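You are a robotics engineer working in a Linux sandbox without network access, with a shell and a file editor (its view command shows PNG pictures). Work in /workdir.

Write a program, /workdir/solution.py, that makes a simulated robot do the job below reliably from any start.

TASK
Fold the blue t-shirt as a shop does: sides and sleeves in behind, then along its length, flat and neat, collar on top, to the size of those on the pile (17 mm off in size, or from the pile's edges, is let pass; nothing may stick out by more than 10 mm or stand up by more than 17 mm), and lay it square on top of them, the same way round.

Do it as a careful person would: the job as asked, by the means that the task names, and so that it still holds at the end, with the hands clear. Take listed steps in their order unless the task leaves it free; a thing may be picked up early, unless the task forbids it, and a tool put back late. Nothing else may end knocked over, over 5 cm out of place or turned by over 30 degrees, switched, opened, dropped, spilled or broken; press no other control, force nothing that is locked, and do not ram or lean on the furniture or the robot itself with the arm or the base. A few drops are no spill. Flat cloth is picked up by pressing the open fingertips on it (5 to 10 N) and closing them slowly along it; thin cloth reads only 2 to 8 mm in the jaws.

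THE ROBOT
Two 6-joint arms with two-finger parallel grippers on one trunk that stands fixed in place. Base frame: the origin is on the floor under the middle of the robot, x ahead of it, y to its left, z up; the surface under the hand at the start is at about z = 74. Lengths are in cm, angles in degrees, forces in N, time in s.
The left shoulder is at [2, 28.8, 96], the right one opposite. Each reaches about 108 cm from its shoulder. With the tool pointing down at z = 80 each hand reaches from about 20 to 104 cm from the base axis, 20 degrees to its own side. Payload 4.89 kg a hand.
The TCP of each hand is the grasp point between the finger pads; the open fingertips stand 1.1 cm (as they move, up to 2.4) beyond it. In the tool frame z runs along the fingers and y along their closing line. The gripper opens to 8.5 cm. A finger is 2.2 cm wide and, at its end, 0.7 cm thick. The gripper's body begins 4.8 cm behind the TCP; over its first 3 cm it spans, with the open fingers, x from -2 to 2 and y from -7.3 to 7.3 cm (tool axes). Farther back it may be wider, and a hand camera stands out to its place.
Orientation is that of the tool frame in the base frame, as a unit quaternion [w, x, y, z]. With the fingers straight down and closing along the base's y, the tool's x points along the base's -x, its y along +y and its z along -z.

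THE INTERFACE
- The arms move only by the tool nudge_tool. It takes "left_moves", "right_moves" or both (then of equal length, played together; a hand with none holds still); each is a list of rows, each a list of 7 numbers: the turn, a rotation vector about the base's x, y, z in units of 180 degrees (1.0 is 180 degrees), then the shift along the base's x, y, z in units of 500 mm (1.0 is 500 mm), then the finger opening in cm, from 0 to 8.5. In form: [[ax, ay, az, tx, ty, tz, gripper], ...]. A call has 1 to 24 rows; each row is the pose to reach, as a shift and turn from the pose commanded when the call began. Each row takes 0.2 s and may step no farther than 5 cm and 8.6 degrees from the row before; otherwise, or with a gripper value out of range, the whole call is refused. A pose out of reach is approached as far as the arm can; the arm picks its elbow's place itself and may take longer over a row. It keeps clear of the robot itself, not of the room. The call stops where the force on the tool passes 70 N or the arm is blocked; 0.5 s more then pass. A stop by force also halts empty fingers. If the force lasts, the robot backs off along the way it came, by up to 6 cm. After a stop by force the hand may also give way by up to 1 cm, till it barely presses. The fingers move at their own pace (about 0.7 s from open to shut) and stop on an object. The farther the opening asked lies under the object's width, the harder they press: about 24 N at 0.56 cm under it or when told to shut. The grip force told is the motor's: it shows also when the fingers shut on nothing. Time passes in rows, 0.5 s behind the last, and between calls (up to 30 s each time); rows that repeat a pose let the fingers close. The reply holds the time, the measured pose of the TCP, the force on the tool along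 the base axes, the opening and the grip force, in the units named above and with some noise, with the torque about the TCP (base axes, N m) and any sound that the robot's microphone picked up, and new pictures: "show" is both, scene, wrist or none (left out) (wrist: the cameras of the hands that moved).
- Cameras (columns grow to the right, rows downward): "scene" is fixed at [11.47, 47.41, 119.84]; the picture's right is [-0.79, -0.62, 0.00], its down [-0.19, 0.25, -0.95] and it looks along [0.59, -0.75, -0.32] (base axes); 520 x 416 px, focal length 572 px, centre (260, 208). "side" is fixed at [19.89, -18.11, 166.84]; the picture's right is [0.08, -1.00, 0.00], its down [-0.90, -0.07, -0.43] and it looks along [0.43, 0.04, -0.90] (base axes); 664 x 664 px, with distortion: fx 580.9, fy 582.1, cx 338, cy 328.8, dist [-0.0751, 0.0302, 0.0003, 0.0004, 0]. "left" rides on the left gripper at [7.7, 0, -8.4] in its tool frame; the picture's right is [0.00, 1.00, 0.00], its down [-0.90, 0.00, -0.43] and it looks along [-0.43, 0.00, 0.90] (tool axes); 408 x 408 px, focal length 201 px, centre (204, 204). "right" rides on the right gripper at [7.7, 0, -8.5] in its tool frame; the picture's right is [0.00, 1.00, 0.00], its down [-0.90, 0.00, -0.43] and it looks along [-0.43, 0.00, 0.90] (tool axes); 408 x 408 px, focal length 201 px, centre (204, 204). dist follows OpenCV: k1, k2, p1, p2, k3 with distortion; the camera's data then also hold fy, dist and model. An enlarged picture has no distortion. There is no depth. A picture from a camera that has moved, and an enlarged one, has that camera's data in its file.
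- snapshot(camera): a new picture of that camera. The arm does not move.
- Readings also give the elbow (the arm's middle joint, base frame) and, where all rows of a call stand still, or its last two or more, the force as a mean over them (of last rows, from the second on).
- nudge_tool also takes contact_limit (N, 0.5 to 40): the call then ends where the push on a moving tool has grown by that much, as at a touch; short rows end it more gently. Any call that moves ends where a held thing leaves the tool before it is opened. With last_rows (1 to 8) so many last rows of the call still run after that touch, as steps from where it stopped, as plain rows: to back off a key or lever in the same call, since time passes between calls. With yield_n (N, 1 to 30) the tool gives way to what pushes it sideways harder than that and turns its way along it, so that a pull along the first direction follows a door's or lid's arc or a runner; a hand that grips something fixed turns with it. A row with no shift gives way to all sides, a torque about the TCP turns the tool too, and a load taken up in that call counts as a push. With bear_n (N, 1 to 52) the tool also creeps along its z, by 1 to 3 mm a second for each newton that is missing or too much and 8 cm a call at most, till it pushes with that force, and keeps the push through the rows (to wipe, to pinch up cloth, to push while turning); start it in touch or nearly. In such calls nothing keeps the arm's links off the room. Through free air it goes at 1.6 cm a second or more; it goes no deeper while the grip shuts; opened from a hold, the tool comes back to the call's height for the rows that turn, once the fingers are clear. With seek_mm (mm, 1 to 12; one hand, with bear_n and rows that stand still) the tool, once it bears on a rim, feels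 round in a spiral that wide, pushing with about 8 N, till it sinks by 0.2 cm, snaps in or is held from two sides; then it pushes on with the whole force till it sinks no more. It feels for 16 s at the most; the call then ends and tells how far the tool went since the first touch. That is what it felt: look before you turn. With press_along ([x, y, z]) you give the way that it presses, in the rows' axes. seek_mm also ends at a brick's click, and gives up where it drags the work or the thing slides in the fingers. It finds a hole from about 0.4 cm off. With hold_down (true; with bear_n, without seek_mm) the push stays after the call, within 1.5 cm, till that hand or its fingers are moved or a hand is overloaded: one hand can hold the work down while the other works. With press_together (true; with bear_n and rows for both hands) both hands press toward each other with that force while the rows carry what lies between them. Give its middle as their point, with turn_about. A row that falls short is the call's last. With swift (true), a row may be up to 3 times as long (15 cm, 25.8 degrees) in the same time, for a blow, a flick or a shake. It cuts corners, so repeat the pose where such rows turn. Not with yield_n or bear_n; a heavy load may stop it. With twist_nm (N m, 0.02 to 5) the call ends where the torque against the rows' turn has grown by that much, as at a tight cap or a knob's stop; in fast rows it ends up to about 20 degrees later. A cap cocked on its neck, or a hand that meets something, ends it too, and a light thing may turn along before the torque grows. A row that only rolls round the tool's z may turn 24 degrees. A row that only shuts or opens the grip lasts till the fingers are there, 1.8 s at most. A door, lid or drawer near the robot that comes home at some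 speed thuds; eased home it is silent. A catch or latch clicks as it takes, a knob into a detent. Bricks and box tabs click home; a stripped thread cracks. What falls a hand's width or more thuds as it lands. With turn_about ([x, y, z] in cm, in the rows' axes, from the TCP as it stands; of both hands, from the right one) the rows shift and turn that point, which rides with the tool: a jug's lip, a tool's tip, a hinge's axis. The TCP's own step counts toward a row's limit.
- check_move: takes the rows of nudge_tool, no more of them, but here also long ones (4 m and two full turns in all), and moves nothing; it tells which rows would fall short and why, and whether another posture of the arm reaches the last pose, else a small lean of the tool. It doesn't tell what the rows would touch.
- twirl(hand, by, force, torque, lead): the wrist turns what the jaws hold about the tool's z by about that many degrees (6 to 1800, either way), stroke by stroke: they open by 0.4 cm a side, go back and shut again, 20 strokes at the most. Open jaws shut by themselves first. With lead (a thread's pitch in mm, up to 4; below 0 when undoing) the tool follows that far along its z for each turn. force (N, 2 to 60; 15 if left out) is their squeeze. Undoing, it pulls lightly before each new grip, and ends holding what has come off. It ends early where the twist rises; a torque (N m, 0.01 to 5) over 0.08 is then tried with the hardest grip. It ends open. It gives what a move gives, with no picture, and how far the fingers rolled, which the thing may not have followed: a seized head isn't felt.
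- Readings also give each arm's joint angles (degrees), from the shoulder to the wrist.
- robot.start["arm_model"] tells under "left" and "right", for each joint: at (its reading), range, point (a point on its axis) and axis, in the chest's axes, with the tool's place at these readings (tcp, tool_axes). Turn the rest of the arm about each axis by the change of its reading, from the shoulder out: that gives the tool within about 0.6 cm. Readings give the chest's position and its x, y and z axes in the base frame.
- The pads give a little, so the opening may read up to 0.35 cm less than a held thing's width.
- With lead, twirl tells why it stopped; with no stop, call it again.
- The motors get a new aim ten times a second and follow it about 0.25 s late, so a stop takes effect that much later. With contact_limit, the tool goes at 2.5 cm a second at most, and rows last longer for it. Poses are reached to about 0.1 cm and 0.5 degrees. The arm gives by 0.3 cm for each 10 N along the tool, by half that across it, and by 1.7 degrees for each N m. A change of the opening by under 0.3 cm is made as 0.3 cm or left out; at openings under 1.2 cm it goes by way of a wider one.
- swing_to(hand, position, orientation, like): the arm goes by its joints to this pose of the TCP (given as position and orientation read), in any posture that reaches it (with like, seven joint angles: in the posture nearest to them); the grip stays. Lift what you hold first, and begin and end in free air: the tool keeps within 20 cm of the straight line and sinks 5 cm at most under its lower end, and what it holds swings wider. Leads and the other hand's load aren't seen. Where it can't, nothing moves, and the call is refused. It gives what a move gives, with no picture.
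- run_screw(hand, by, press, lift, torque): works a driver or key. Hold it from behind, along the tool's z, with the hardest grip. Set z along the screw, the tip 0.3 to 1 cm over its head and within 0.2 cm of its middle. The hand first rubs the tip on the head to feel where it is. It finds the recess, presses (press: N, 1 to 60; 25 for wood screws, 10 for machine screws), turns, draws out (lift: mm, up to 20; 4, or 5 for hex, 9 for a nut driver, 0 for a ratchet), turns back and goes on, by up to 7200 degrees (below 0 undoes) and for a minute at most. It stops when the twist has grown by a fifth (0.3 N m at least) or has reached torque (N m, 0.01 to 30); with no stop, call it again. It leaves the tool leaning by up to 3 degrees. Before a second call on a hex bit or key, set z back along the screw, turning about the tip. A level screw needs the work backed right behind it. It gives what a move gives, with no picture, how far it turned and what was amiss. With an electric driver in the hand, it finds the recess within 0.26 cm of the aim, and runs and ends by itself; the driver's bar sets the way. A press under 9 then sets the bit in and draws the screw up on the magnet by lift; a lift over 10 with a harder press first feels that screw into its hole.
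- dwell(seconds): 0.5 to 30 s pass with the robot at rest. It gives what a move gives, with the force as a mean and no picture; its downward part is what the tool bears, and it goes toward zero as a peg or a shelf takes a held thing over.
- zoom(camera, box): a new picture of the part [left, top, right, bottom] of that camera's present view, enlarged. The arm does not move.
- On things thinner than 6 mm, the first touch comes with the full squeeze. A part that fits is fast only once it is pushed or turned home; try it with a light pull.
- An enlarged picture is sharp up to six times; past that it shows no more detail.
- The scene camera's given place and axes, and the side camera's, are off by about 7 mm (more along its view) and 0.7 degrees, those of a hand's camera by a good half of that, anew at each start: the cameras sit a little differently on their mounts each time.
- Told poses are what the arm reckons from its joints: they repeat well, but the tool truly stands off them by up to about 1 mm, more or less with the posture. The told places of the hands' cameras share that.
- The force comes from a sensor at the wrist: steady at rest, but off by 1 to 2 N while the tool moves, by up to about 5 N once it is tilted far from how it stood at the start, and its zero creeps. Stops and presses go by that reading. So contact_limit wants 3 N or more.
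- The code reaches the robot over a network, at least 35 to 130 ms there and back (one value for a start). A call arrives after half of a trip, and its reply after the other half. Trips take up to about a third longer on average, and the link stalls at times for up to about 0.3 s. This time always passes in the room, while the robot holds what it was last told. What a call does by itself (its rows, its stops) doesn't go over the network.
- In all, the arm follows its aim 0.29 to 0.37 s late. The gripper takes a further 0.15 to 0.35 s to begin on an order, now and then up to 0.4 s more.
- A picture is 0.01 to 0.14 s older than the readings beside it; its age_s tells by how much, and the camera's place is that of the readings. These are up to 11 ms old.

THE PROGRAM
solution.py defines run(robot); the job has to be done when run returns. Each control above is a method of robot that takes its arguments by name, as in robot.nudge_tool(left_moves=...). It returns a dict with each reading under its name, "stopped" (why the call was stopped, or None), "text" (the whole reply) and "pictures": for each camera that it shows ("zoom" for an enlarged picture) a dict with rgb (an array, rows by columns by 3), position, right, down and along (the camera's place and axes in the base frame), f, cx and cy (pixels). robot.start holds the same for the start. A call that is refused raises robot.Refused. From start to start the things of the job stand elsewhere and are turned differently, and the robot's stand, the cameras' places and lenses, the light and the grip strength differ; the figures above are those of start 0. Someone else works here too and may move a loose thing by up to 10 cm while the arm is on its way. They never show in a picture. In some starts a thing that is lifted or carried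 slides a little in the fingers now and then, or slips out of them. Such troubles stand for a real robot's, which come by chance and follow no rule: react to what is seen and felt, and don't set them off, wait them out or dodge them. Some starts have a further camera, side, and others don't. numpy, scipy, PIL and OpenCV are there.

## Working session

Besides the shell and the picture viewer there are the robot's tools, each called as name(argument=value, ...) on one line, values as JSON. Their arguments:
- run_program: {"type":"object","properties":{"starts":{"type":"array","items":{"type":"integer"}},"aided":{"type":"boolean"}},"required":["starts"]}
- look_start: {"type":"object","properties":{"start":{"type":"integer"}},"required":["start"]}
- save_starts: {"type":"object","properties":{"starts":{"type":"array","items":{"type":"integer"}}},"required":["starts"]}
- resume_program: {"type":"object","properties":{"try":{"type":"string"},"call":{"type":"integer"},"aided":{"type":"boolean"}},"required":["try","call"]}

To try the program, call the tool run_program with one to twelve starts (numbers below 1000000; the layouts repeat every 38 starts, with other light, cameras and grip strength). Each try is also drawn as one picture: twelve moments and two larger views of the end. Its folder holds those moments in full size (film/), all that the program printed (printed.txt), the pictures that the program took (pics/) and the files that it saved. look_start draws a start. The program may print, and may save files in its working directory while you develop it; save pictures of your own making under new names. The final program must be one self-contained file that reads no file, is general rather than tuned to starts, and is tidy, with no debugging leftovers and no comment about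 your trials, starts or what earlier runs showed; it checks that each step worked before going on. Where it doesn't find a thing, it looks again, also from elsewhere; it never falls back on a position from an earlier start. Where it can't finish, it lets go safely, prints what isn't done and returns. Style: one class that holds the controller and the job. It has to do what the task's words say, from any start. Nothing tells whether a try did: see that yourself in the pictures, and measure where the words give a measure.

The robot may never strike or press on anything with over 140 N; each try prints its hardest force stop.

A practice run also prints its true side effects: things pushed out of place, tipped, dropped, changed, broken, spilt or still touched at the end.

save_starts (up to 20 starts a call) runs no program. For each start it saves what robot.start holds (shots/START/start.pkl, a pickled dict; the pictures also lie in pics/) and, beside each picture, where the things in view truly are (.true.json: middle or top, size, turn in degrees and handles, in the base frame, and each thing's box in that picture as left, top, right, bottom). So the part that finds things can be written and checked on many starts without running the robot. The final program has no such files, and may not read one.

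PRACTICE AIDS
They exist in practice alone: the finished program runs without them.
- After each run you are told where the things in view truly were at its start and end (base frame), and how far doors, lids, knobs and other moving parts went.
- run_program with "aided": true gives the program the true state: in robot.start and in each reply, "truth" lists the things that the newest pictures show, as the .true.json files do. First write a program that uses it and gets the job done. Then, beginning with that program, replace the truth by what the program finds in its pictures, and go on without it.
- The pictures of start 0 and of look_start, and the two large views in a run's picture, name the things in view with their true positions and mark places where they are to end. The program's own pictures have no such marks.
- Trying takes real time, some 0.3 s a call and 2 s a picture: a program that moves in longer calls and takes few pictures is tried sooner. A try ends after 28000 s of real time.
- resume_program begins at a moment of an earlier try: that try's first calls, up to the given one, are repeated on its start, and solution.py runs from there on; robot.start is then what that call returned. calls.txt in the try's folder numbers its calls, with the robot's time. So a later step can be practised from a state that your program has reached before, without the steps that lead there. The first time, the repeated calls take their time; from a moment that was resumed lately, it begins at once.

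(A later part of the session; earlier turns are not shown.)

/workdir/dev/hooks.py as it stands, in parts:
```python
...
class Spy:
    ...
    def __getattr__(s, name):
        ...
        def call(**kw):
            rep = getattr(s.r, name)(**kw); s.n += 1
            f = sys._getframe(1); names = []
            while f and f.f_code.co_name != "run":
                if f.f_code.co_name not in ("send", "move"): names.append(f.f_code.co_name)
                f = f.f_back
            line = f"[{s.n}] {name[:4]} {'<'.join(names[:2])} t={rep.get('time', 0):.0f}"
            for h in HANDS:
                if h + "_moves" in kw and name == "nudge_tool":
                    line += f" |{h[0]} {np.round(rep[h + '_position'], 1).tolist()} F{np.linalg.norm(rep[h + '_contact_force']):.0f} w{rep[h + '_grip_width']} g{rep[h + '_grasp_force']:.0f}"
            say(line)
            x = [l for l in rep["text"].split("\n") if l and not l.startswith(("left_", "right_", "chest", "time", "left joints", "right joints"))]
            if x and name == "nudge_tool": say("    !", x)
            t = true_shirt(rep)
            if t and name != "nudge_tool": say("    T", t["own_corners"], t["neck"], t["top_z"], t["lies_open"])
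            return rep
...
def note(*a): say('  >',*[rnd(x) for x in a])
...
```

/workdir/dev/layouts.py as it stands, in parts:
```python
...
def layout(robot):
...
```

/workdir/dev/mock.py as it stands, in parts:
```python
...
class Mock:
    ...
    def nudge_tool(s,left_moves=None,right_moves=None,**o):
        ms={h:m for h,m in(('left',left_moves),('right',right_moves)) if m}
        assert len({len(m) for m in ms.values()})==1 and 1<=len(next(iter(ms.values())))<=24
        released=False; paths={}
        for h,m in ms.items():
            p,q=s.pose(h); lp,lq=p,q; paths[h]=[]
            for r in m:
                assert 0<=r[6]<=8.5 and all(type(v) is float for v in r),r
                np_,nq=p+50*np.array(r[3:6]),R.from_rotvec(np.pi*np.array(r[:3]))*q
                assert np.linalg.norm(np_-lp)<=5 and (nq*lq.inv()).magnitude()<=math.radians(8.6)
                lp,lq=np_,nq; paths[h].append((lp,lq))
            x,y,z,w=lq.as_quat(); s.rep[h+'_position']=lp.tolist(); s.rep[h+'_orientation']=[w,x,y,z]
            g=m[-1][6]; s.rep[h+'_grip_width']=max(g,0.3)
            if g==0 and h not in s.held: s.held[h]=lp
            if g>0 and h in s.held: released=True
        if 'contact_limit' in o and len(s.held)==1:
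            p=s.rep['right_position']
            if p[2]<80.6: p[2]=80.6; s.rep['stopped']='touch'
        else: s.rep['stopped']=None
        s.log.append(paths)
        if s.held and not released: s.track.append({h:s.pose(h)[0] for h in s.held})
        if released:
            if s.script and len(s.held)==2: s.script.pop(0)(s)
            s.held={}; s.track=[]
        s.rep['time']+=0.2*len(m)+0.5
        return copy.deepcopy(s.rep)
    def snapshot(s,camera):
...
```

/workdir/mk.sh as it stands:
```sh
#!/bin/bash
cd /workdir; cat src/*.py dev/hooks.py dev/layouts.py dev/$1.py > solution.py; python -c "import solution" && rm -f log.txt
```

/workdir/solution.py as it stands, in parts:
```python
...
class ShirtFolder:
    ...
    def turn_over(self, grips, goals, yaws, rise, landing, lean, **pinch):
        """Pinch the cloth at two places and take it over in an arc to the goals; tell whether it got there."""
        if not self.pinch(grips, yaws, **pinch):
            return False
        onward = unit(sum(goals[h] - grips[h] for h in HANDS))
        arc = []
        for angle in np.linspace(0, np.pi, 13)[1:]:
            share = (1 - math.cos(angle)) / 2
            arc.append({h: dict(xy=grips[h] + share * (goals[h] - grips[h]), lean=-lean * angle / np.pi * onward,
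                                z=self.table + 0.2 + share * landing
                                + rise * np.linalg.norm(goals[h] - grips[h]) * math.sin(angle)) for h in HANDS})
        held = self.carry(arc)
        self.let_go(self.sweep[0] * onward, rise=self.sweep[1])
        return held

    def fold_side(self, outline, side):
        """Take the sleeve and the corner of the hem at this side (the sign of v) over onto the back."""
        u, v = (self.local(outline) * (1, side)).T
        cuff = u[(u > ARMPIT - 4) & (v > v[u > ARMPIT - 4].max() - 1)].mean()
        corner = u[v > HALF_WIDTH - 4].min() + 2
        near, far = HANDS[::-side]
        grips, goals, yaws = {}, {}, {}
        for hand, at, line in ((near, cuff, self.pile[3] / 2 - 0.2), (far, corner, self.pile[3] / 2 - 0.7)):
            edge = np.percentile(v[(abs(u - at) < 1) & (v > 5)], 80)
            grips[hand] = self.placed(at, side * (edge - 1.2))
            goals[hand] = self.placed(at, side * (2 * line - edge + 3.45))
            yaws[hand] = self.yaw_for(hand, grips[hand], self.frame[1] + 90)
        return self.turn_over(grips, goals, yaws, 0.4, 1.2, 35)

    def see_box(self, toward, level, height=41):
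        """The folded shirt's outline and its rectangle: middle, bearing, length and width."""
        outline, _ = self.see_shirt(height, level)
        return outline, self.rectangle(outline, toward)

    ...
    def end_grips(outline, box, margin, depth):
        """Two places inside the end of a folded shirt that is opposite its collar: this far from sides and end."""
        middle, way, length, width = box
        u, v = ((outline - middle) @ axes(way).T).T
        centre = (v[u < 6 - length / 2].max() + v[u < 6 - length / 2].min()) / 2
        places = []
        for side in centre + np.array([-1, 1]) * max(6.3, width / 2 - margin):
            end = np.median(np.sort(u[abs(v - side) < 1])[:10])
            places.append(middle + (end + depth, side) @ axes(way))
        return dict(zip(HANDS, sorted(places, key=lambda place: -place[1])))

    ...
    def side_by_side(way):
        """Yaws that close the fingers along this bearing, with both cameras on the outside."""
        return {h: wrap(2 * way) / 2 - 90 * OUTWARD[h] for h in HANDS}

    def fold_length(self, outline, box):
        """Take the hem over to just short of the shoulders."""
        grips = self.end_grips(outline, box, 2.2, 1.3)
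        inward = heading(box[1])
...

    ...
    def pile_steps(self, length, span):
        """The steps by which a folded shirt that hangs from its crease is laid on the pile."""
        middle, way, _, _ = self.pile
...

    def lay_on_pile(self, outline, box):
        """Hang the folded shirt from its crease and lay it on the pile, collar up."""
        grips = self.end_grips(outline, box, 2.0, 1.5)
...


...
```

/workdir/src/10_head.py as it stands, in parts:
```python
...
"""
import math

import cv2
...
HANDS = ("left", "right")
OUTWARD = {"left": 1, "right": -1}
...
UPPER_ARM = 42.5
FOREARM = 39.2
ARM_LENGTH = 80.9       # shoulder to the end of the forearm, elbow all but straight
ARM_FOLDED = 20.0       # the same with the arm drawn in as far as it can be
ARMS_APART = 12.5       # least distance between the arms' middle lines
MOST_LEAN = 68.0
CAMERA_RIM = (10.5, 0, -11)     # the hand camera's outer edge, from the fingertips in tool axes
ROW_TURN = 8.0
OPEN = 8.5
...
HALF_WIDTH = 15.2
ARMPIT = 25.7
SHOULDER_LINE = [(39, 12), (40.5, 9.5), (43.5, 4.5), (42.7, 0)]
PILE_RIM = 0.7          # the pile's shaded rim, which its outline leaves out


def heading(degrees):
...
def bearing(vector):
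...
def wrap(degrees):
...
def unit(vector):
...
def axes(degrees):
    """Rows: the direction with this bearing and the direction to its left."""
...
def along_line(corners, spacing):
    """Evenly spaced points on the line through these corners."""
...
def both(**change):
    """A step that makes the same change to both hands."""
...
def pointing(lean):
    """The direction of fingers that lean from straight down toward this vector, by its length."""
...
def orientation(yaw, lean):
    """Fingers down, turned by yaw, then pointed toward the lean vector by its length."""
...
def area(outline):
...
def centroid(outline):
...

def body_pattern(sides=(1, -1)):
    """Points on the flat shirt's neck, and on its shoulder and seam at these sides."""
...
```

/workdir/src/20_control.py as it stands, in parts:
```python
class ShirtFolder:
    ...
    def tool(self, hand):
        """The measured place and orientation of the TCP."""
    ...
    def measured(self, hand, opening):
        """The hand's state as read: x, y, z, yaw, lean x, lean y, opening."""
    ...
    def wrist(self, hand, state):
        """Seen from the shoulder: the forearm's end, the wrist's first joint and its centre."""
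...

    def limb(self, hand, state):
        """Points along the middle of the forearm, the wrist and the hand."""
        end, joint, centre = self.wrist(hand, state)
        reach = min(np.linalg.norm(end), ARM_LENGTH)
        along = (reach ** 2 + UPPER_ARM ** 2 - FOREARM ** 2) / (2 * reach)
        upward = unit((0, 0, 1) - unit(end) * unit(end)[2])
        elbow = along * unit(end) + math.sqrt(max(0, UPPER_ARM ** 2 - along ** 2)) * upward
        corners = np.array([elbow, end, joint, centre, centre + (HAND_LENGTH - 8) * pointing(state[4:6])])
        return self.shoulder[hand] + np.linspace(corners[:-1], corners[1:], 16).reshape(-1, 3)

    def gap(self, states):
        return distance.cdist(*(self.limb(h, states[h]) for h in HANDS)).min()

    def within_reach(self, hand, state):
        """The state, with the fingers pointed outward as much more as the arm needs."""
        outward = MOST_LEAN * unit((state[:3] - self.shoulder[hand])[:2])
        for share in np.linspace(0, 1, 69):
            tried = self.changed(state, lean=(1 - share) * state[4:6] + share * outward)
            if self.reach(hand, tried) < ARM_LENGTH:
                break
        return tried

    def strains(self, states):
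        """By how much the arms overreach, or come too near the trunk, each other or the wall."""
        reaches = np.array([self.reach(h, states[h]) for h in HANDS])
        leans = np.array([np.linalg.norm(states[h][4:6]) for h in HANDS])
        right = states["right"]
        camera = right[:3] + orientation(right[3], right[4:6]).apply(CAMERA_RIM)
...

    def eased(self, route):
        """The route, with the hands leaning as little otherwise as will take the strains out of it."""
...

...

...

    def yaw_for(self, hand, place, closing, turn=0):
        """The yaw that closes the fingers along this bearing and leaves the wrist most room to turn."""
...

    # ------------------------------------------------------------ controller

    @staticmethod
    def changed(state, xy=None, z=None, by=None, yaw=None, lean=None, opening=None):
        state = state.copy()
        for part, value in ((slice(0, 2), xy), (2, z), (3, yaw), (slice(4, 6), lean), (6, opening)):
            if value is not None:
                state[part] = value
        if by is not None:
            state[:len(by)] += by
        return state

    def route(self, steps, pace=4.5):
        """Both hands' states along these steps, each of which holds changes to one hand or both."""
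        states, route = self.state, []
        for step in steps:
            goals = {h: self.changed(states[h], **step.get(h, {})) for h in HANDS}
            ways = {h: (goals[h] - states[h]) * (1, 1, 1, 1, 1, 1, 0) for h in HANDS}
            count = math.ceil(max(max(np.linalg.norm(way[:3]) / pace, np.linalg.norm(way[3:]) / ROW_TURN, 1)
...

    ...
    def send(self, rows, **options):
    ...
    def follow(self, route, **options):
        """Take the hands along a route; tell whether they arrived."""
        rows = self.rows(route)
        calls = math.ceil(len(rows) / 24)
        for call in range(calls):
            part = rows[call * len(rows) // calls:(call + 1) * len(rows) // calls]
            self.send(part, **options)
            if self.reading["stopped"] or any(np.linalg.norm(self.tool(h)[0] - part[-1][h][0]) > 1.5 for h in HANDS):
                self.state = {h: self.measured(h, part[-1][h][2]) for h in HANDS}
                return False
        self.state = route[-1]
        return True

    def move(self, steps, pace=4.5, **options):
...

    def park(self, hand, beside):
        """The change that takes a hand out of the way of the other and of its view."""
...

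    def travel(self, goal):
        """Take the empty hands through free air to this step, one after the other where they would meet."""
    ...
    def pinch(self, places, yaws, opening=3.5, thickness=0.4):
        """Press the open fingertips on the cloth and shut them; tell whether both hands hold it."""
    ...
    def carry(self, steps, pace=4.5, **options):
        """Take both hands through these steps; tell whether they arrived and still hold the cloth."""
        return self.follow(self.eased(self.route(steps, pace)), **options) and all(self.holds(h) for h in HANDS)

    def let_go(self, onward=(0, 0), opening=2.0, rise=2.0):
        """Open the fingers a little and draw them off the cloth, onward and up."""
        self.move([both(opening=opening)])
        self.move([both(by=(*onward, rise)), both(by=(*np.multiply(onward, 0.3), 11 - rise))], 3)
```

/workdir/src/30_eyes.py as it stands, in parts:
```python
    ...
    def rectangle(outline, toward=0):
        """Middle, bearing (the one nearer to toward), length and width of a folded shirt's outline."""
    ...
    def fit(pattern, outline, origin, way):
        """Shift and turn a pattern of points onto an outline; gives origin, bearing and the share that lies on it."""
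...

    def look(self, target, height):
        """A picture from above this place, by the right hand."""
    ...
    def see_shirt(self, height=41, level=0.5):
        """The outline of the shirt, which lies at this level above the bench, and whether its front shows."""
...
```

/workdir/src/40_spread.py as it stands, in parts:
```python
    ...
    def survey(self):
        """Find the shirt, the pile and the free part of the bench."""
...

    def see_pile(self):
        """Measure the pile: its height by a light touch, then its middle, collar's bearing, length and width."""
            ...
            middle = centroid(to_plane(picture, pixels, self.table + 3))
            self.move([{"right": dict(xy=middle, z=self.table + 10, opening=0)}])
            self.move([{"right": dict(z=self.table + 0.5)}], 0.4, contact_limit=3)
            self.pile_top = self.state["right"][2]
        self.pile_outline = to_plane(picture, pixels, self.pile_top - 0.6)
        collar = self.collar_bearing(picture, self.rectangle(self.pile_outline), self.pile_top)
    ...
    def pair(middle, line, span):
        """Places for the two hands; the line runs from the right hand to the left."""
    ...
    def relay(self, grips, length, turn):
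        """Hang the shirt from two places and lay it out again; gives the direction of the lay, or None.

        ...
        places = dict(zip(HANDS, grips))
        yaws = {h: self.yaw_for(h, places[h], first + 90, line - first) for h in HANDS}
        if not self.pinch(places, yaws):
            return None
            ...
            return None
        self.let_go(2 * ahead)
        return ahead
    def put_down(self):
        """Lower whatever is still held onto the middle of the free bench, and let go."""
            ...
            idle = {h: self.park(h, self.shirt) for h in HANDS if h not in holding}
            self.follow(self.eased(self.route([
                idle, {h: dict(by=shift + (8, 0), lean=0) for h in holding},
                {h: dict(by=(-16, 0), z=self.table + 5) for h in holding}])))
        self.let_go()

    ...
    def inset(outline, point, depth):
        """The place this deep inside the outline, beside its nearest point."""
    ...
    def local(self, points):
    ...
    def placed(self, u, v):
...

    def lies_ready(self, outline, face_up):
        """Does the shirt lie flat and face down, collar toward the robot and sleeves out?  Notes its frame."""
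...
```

View /workdir/out/a.png

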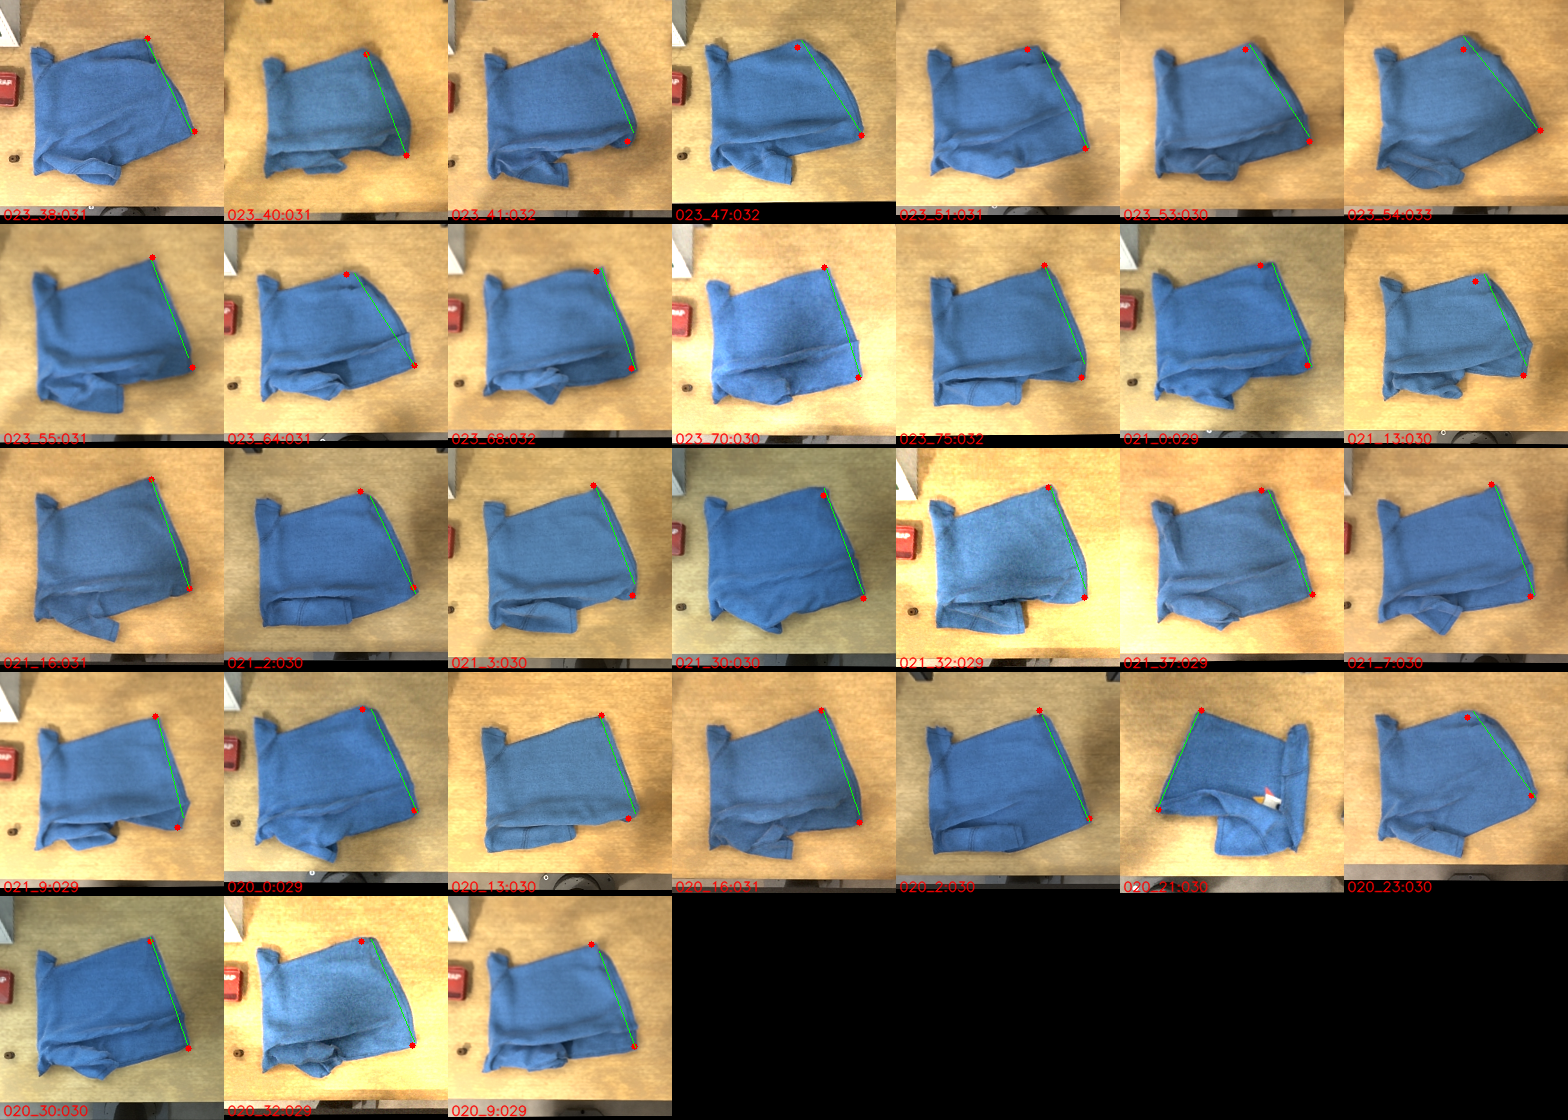

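```bash
cd /workdir; cp -r src out/src_023; python - <<'E'
import re
p='src/10_head.py'; s=open(p).read()
s=s.replace('''ARMS_APART = 12.5       # least distance between the arms' middle lines
''','''ARMS_APART = 3.2        # least gap between the arms
''')
s=s.replace('''CAMERA_RIM = (10.5, 0, -11)     # the hand camera's outer edge, from the fingertips in tool axes
''','')
s=s.replace("import math\n","import itertools\nimport math\n")
s=s.replace('''SHOULDER_LINE = [(39, 12), (40.5, 9.5), (43.5, 4.5), (42.7, 0)]
''','''SHOULDER_LINE = [(39, 12), (40.5, 9.5), (43.5, 4.5), (42.7, 0)]
FLAT_AREA = 1385
''')
s=s.replace('''def body_pattern(''','''def inside_edge(outline, place, inward, depth):
    """The point this deep inside the edge that lies outward of a place."""
    u, v = ((outline - place) @ axes(bearing(inward)).T).T
    return place + (u[np.argsort(np.maximum(abs(v), 0.6) * 1000 + u)[0]] + depth) * inward


def body_pattern(''')
open(p,'w').write(s)

p='src/20_control.py'; s=open(p).read()
a=s.index('    def limb('); b=s.index('    def within_reach')
s=s[:a]+'''    def limb(self, hand, state):
        """Balls that fill the arm, the hand and its camera: their centres and their radii."""
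        end, joint, centre = self.wrist(hand, state)
        inward, link, fingers = unit(joint - end), unit(centre - joint), pointing(state[4:6])
        reach = min(np.linalg.norm(end), ARM_LENGTH)
        along = (reach ** 2 + UPPER_ARM ** 2 - FOREARM ** 2) / (2 * reach)
        upward = unit((0, 0, 1) - unit(end) * unit(end)[2])
        elbow = along * unit(end) + math.sqrt(max(0, UPPER_ARM ** 2 - along ** 2)) * upward
        marks = orientation(state[3], state[4:6]).apply(HAND_MARKS) + state[:3] - self.shoulder[hand]
        begins, ends, radii = zip(
            (13.8 * inward, elbow + 13.8 * inward, 5),
            (elbow + 14.7 * inward, elbow + 2.7 * inward, 5.5),
            (elbow + 0.7 * inward, end + 0.7 * inward, 3.8),
            (end - 1.3 * inward, joint - 0.7 * inward, 4),
            (joint - 2 * link, centre, 4),
            (centre - 2 * fingers, centre + 15 * fingers, 4),
            (marks[0], marks[1], 2.2),
            (marks[2], marks[3], 2.5))
        return self.shoulder[hand] + np.linspace(begins, ends, 20).reshape(-1, 3), np.tile(radii, 20)

    def gap(self, states):
        (left, left_radii), (right, right_radii) = (self.limb(h, states[h]) for h in HANDS)
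        return (distance.cdist(left, right) - left_radii[:, None] - right_radii).min()

'''+s[b:]
a=s.index('        right = states["right"]'); b=s.index('    def eased')
s=s[:a]+'''        balls, radii = self.limb("right", states["right"])
        return np.maximum(0, np.r_[reaches - ARM_LENGTH, ARM_FOLDED - reaches, (leans - MOST_LEAN) / 3,
                                   ARMS_APART - self.gap(states), self.right_wall + 2.5 - (balls[:, 1] - radii).min()])

'''+s[b:]
a=s.index('    def yaw_for'); b=s.index('    # ------------------------------------------------------------ controller')
s=s[:a]+'''    def yaws_for(self, places, closing, turn=0):
        """Yaws that close the fingers along this bearing, with room for the cameras and for the wrists to turn."""
        arms = np.array([bearing(places[h] - self.shoulder[h][:2]) + 12 * OUTWARD[h] for h in HANDS])

        def cost(twists):
            states = {h: np.r_[places[h], self.table, arm + twist - turn / 2, 0, 0, 0]
                      for h, arm, twist in zip(HANDS, arms, twists)}
            cameras = (self.limb(h, states[h])[0][-1] for h in HANDS)
            return (np.abs(twists).sum() + 30 * np.maximum(0, np.abs(twists) + abs(turn) / 2 - 155).sum()
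                    + 20 * max(0, 18 - math.dist(*cameras)))

        choices = (wrap(closing + np.array([-90, 90]) + turn / 2 - arm) for arm in arms)
        return dict(zip(HANDS, arms + min(itertools.product(*choices), key=cost) - turn / 2))

'''+s[b:]
s=s.replace('''        rows = self.rows(route)
        calls = math.ceil(len(rows) / 24)
        for call in range(calls):
            part = rows[call * len(rows) // calls:(call + 1) * len(rows) // calls]
            self.send(part, **options)
            if self.reading["stopped"] or any(np.linalg.norm(self.tool(h)[0] - part[-1][h][0]) > 1.5 for h in HANDS):
                self.state = {h: self.measured(h, part[-1][h][2]) for h in HANDS}
                return False
''','''        moving = [h for h in HANDS if any(np.any(states[h] != self.state[h]) for states in route)] or HANDS
        rows = [{h: row[h] for h in moving} for row in self.rows(route)]
        calls = math.ceil(len(rows) / 24)
        for call in range(calls):
            part = rows[call * len(rows) // calls:(call + 1) * len(rows) // calls]
            self.send(part, **options)
            if self.reading["stopped"] or any(np.linalg.norm(self.tool(h)[0] - part[-1][h][0]) > 1.5 for h in moving):
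                self.state = self.state | {h: self.measured(h, part[-1][h][2]) for h in moving}
                return False
''')
s=s.replace('''    def park(self''','''    def glide(self, steps, pace=4.5, **options):
        """A move in which the hands lean as they must to keep the arms within reach and clear."""
        return self.follow(self.eased(self.route(steps, pace)), **options)

    def park(self''')
s=s.replace("return self.follow(self.eased(self.route(steps, pace)), **options) and all(","return self.glide(steps, pace, **options) and all(")
s=s.replace('''        self.move([both(by=(*onward, rise)), both(by=(*np.multiply(onward, 0.3), 11 - rise))], 3)''','''        self.glide([both(by=(*onward, rise)), both(by=(*np.multiply(onward, 0.3), 9 - rise))], 3)''')
open(p,'w').write(s)

p='src/10_head.py'; s=open(p).read()
s=s.replace('''MOST_LEAN = 68.0
''','''MOST_LEAN = 68.0
HAND_MARKS = [(0, 3.5, -8.5), (0, -3.5, -8.5), (4, 0, -13), (8, 0, -11)]   # knuckles and camera, from the fingertips
''')
open(p,'w').write(s)

p='src/30_eyes.py'; s=open(p).read()
a=s.index('    @staticmethod\n    def hem_in'); b=s.index('    def look(')
s=s[:a]+'''    @staticmethod
    def end_in(outline, toward):
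        """The corners of the wide, straight end that lies about this way, or None."""
        ends = []
        for way in toward + np.arange(-45, 46, 3):
            u, v = (outline @ axes(way).T).T
            order = np.argsort(-u)
            wide = np.maximum.accumulate(v[order]) - np.minimum.accumulate(v[order]) > 1.6 * HALF_WIDTH
            if wide.any():
                level = u[order][np.argmax(wide)]
                cap = outline[u > level - 1]
                ends.append((u.max() - level, [cap[np.argmax(cap @ heading(way + side))] for side in (-60, 60)]))
        depth, corners = min(ends, key=lambda end: end[0], default=(np.inf, None))
        return corners if depth < 9 and math.dist(*corners) < 2.4 * HALF_WIDTH else None

'''+s[b:]
open(p,'w').write(s)

p='src/40_spread.py'; s=open(p).read()
s=s.replace('''            self.move([{"right": dict(xy=middle, z=self.table + 10, opening=0)}])
            self.move([{"right": dict(z=self.table + 0.5)}], 0.4, contact_limit=3)
            self.pile_top = self.state["right"][2]
''','''            self.pile_top = self.touch(middle)
''')
s=s.replace('''    def see_pile(self):''','''    def touch(self, place):
        """The height at which the shut fingers of the right hand come to bear lightly on what lies at this place."""
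        self.move([{"right": dict(xy=place, z=self.table + 8, opening=0)}])
        self.send([{"right": (*self.tool("right"), 0)}] * 24, bear_n=4)
        self.state = self.state | {"right": self.measured("right", 0)}
        return self.state["right"][2] + 0.1

    def see_pile(self):''')
s=s.replace('''        yaws = {h: self.yaw_for(h, places[h], first + 90, line - first) for h in HANDS}
''','''        yaws = self.yaws_for(places, first + 90, line - first)
''')
s=s.replace("self.let_go(2 * ahead)","self.let_go(self.lay_onward * ahead)")
s=s.replace('''            self.follow(self.eased(self.route([
                idle, {h: dict(by=shift + (8, 0), lean=0) for h in holding},
                {h: dict(by=(-16, 0), z=self.table + 5) for h in holding}])))
''','''            self.glide([idle, {h: dict(by=shift + (8, 0), lean=0) for h in holding},
                        {h: dict(by=(-16, 0), z=self.table + 5) for h in holding}])
''')
a=s.index('    def lies_ready')
s=s[:a]+'''    def lies_open(self, outline):
        """Is the shirt open enough to tell its ends apart?  Notes its frame if so."""
        if area(outline) < 0.8 * FLAT_AREA:
            return False
        pattern = np.r_[body_pattern(), along_line([(0.7, -14), (0.7, 14)], 1.5)]
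        fits = [self.fit(pattern, outline, centroid(outline) - 23 * heading(way), way) for way in range(0, 360, 30)]
        self.frame = self.fit(body_pattern(), outline, *max(fits, key=lambda found: found[2])[:2])[:2]
        return True

    def shortfall(self, outline):
        """By how much the open shirt's hem, body or sleeves fall short of the flat shirt's."""
        u, v = self.local(outline).T
        hem = max(abs(inside_edge(np.c_[u, v], (0, at), heading(0), 0)[0]) for at in (-12, 0, 12))
        body = min(np.ptp(v[abs(u - at) < 1]) for at in (6, 12, 20))
        sleeve = min(v[u > 22].max(), -v[u > 22].min())
        return max(hem - 1.5, 2 * (2 * HALF_WIDTH - body), (22 - sleeve) / 2, (FLAT_AREA - area(outline)) / 70)

    def spread(self):
        """Hang and lay the shirt until it lies flat, face down and collar toward the robot; tell whether it does.

        The end that trails in a lay comes to lie flattest, so the next hang is from that end.
        """
        trailing = None
        for passes in range(11):
            outline, face_up = self.see_shirt()
            by_shoulders = False
            if self.lies_open(outline):
                collar = self.frame[1]
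                if not face_up and abs(wrap(collar - 180)) < 12 and self.shortfall(outline) < 0.6 + 0.15 * passes:
                    return True
                by_shoulders = trailing is not None and abs(wrap(collar - trailing)) < 90
                trailing = collar + 180
            corners = None if trailing is None or area(outline) < 0.5 * FLAT_AREA else self.end_in(outline, trailing)
            if by_shoulders:
                inward = -heading(collar)
                grips = [inside_edge(outline, self.placed(38, v), inward, 1.4) for v in (-self.shoulders, self.shoulders)]
                way = self.relay(grips, 40, wrap(180 * face_up - bearing(inward)))
            elif corners:
                across = unit(corners[1] - corners[0])
                inward = heading(bearing(across) + 90)
                grips = [inside_edge(outline, place, inward, 1.3)
                         for place in (corners[0] + 1.6 * across, corners[1] - 1.6 * across)]
                way = self.relay(grips, 42, wrap(180 * (not face_up) - bearing(inward)))
            else:
                hull = cv2.convexHull(outline.astype(np.float32))[:, 0]
                gaps = distance.cdist(hull, hull)
                tips = hull[list(np.unravel_index(np.argmax(gaps * (gaps < 32)), gaps.shape))]
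                way = self.relay([self.inset(outline, tip, 2.2) for tip in tips], 38, 180)
            trailing = None if way is None else way + 180
        return False

'''
s=s.replace("gives the direction of the lay, or None","gives the bearing of the lay, or None")
s=s.replace('''        self.let_go(self.lay_onward * ahead)
        return ahead''','''        self.let_go(self.lay_onward * ahead)
        return way''')
open(p,'w').write(s)
E
cat > src/50_fold.py <<'E'
    # --------------------------------------------------------------- folding

    def turn_over(self, grips, goals, yaws, rise, landing, lean, **pinch):
        """Pinch the cloth at two places and take it over in an arc to the goals; tell whether it got there."""
        if not self.pinch(grips, yaws, **pinch):
            return False
        onward = unit(sum(goals[h] - grips[h] for h in HANDS))
        arc = []
        for angle in np.linspace(0, np.pi, 13)[1:]:
            share = (1 - math.cos(angle)) / 2
            arc.append({h: dict(xy=grips[h] + share * (goals[h] - grips[h]), lean=-lean * angle / np.pi * onward,
                                z=self.table + 0.2 + share * landing
                                + rise * np.linalg.norm(goals[h] - grips[h]) * math.sin(angle)) for h in HANDS})
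        held = self.carry(arc)
        self.let_go(4 * onward, rise=0.5)
        return held

    def fold_side(self, outline, side):
        """Take the sleeve and the corner of the hem at this side (the sign of v) over onto the back."""
        u, v = (self.local(outline) * (1, side)).T
        cuff = u[(u > ARMPIT - 4) & (v > v[u > ARMPIT - 4].max() - 1)].mean()
        corner = u[v > HALF_WIDTH - 4].min() + 2
        grips, goals = {}, {}
        for hand, at, line in zip(HANDS[::-side], (cuff, corner), self.lines):
            edge = np.percentile(v[(abs(u - at) < 1) & (v > 5)], 80)
            grips[hand] = self.placed(at, side * (edge - 1.2))
            goals[hand] = self.placed(at, side * (2 * line - edge + 3.45))
        return self.turn_over(grips, goals, self.yaws_for(grips, self.frame[1] + 90), 0.4, 1.2, 35)

    def see_box(self, toward, level, height=41):
        """The folded shirt's outline and its rectangle: middle, bearing, length and width."""
        outline, _ = self.see_shirt(height, level)
        return outline, self.rectangle(outline, toward)

    @staticmethod
    def end_grips(outline, box, margin, depth):
        """Two places inside the end of a folded shirt that is opposite its collar: this far from sides and end."""
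        middle, way, length, width = box
        u, v = ((outline - middle) @ axes(way).T).T
        centre = (v[u < 6 - length / 2].max() + v[u < 6 - length / 2].min()) / 2
        places = []
        for side in centre + np.array([-1, 1]) * max(6.3, width / 2 - margin):
            end = np.median(np.sort(u[abs(v - side) < 1])[:10])
            places.append(middle + (end + depth, side) @ axes(way))
        return dict(zip(HANDS, sorted(places, key=lambda place: -place[1])))

    @staticmethod
    def side_by_side(way):
        """Yaws that close the fingers along this bearing, with both cameras on the outside."""
        return {h: wrap(2 * way) / 2 - 90 * OUTWARD[h] for h in HANDS}

    def fold_length(self, outline, box):
        """Take the hem over to just short of the shoulders."""
        grips = self.end_grips(outline, box, 2.0, 1.3)
        inward = heading(box[1])
        crease = box[0] + (box[2] / 2 - self.pile[2] - 1.0) * inward
        goals = {h: grips[h] + (2 * (crease - grips[h]) @ inward - 1.75) * inward for h in HANDS}
        return self.turn_over(grips, goals, self.side_by_side(box[1]), 0.37, 1.8, 30, thickness=0.6)

    # --------------------------------------------------------------- piling

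    def pile_steps(self, length, span):
        """The steps by which a folded shirt that hangs from its crease is laid on the pile."""
        middle, way, _, _ = self.pile
        end, hanging, yaws = 1.8 - length / 2, length - 1.5, self.side_by_side(way)
        path = [(hanging + 2, hanging + 3, 20)] * 4 + [
            (hanging + 2, hanging + 1, 20), (hanging - 1, hanging - 2.5, 20),
            (13, 11.5, 20), (6, 4.5, self.pile_lean), (0, 1.6, self.pile_lean)]
        return [{h: dict(xy=place, z=self.pile_top + height, yaw=yaws[h], lean=lean * heading(way))
                 for h, place in self.pair(middle + (end + ahead) * heading(way), way + 90, span).items()}
                for ahead, height, lean in path]

    def lay_on_pile(self, outline, box):
        """Hang the folded shirt from its crease and lay it on the pile, collar up."""
        grips = self.end_grips(outline, box, 1.9, 1.5)
        lay = self.pile_steps(box[2], np.linalg.norm(grips["left"] - grips["right"]) + 0.5)
        if not self.pinch(grips, self.side_by_side(box[1]), 3.8, 1.2):
            return False
        lift = [{h: dict(xy=grips[h] + shift * heading(box[1]), z=self.table + height) for h in HANDS}
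                for shift, height in ((0.5, 7.5), (4.5, 16.5), (6.5, 24.5), (8, 30))]
        if not (self.carry(lift + lay[:4], 3.5) and self.carry(lay[4:], 3)):
            self.put_down()
            return False
        self.let_go(-4 * heading(self.pile[1]), 3.0, 0.5)
        self.shirt = self.pile[0]
        return True

    def pat(self, box):
        """Press the laid shirt flat with the right hand's fingertips, from its middle outward."""
        middle, way, length, width = box
        yaw = way - math.copysign(90, way)
        steps = []
        for spot in ((0.1, 0), (0.3, 0), (-0.12, 0), (-0.38, 0), (-0.36, 0.33), (0, 0.33), (0.27, 0.33),
                     (0.27, -0.33), (0, -0.33), (-0.36, -0.33)):
            place = middle + np.multiply(spot, (length, width)) @ axes(way)
            steps += [{"right": dict(xy=place, z=self.pile_top + height, yaw=yaw, lean=0, opening=3)}
                      for height in (5.5, 2.2, 1.1, 1.1, 1.1, 5.5, 5.5)]
        self.glide(steps)

E
cat > dev/x6.py <<'E'
class Dev(ShirtFolder):
    lay_onward=2; shoulders=11; lines=(8.65,8.4); pile_lean=20
    def shortfall(s,o):
        r=super().shortfall(o); u,v=s.local(o).T
        note('open',r,*s.frame,area(o),[u[abs(v-a)<1].min() for a in (-12,0,12)],[np.ptp(v[abs(u-a)<1]) for a in (6,12,20)],v[u>22].max(),v[u>22].min()); return r
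    def relay(s,g,l,t):
        r=super().relay(g,l,t); note('relay',l,t,math.dist(*g),r); return r
    def profile(f,tag):
        m,way=f.pile[:2]; d=way-90
        f.travel({'left':dict(xy=m-20*heading(d),z=f.table+16,yaw=way-90,lean=64*heading(d),opening=OPEN),'right':dict(xy=(35,min(m[1]-8,-40)),z=f.table+34,yaw=0,lean=0,opening=OPEN)})
        f.move([{'left':dict(z=f.table+11.5)}]); f.robot.snapshot(camera='left'); note('profile',tag)
        f.move([{'left':dict(z=f.table+20)}])
@guarded
def run(robot):
    f=Dev(Spy(robot)); s,L=layout(robot); k=ORDER.index(s) if s in ORDER else 0
    f.lay_onward=[2,0,-2][k%3]; f.shoulders=[10.5,12.5][k//3%2]; f.pile_lean=[20,30][k//6]
    note('variant',s,f.lay_onward,f.shoulders,f.pile_lean)
    f.survey(); f.see_pile(); note('bench',f.front,f.back,f.left_end,f.right_wall,L['off'],'pile',*f.pile,f.pile_top,L['pile'],L['yaw']+90)
    if not f.spread(): return
    o,_=f.see_shirt()
    if not f.fold_side(o,1): return
    o,_=f.see_shirt(); *f.frame,match=f.fit(body_pattern([-1]),o,*f.frame); u,v=f.local(o).T
    note('side',*f.frame,match,[[round(g(v[abs(u-a)<1]),1) for a in (4,12,20,28,36)] for g in (min,max)])
    if not f.fold_side(o,-1): return
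    o,box=f.see_box(180,0.8); note('strip',*box)
    if not f.fold_length(o,box): return
    f.see_pile(); o,box=f.see_box(180,1.3,28); note('package',*box,'pile',*f.pile)
    if not f.lay_on_pile(o,box): return
    o,box=f.see_box(f.pile[1],f.pile_top-f.table+1.3,28); note('final',(box[0]-f.pile[0])@axes(f.pile[1]).T,box[1]-f.pile[1],*box[2:])
    f.pat(box)
    o,box=f.see_box(f.pile[1],f.pile_top-f.table+1.3,28); note('final2',(box[0]-f.pile[0])@axes(f.pile[1]).T,box[1]-f.pile[1],*box[2:])
    f.profile('b')
ORDER=[0,9,13,3,30,32,2,37,16,15,17,26]
E
sed -i 's/say("    T", t\["own_corners"\], t\["neck"\], t\["top_z"\], t\["lies_open"\])/say("    T", t["own_corners"], t["neck"], t["top_z"], t["lies_open"], t["corners"])/' dev/hooks.py
python - <<'E'
p='/workdir/dev/mock.py'; s=open(p).read()
s=s.replace('''        if 'contact_limit' in o and len(s.held)==1:
            p=s.rep['right_position']
            if p[2]<80.6: p[2]=80.6; s.rep['stopped']='touch'
        else: s.rep['stopped']=None
''','''        if 'bear_n' in o and len(ms)==1: s.rep['right_position'][2]=80.6
''')
open(p,'w').write(s)
E
./mk.sh x6; time python dev/mock.py 0 9 30 32 15; grep -e '  >' -e Error -A0 /tmp/log.txt | grep -v '^--' | cut -c1-200 | tail -22
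```

```text
0 time 161 left 0
9 time 161 left 0
30 time 164 left 0
32 time 161 left 0
15 time 161 left 0
  > variant 32.0 -2.0 12.5 20.0
  > bench 17.99 79.99 19.18 -79.89 [-15.0, -5.0] pile [46.34, -48.9] 1.0 22.47 18.56 78.25 [46.4, -48.9] 1.0
  > relay 38.0 180.0 21.06 90.0
  > relay 42.0 89.86 20.47 0.0
  > open 0.72 [67.12, -4.81] 179.98 1334.45 [0.26, 0.26, 0.25] [30.26, 30.37, 30.4] 21.24 -21.22
  > side [67.09, -4.97] 179.72 1.0 [[-15.3, -15.3, -15.3, -20.9, -16.7], [8.9, 8.9, 9.0, 9.0, 9.1]]
  > strip [45.24, -4.75] 180.0 42.81 18.03
  > package [34.77, -4.82] 180.0 21.83 17.7 pile [46.34, -48.9] 1.0 22.48 18.59
  > final [-0.07, -0.0] 0.0 22.23 18.01
  > final2 [-0.04, 0.01] 0.0 22.31 17.98
  > profile b
  > variant 15.0 2.0 12.5 30.0
  > bench 18.38 79.88 38.88 -60.11 [-15.0, 15.0] pile [37.17, -33.07] 21.0 22.49 18.53 78.25 [37.2, -33.1] 21.0
  > relay 38.0 180.0 21.07 90.0
  > relay 42.0 89.64 20.47 0.0
  > open 0.72 [67.52, 4.02] 179.98 1334.45 [0.26, 0.26, 0.25] [30.26, 30.37, 30.4] 21.24 -21.22
  > side [67.49, 3.86] 179.72 1.0 [[-15.3, -15.3, -15.3, -20.9, -16.7], [8.9, 8.9, 9.0, 9.0, 9.1]]
  > strip [45.63, 4.09] 180.0 42.81 18.03
  > package [35.17, 4.02] 180.0 21.83 17.7 pile [37.16, -33.09] 21.0 22.48 18.56
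  > final [-0.05, 0.0] 0.0 22.2 17.91
  > final2 [-0.03, -0.01] 0.0 22.23 17.9
  > profile b
real	0m12.693s
user	0m12.416s
sys	0m0.267s
```

```bash
cd /workdir; sed -i 's/u\[np.argsort(np.maximum(abs(v), 0.6) \* 1000 + u)\[0\]\]/u[np.argmin(1000 * np.maximum(abs(v), 0.6) + u)]/' src/10_head.py; ./mk.sh x6; python dev/mock.py 0
```

```text
0 time 161 left 0
```

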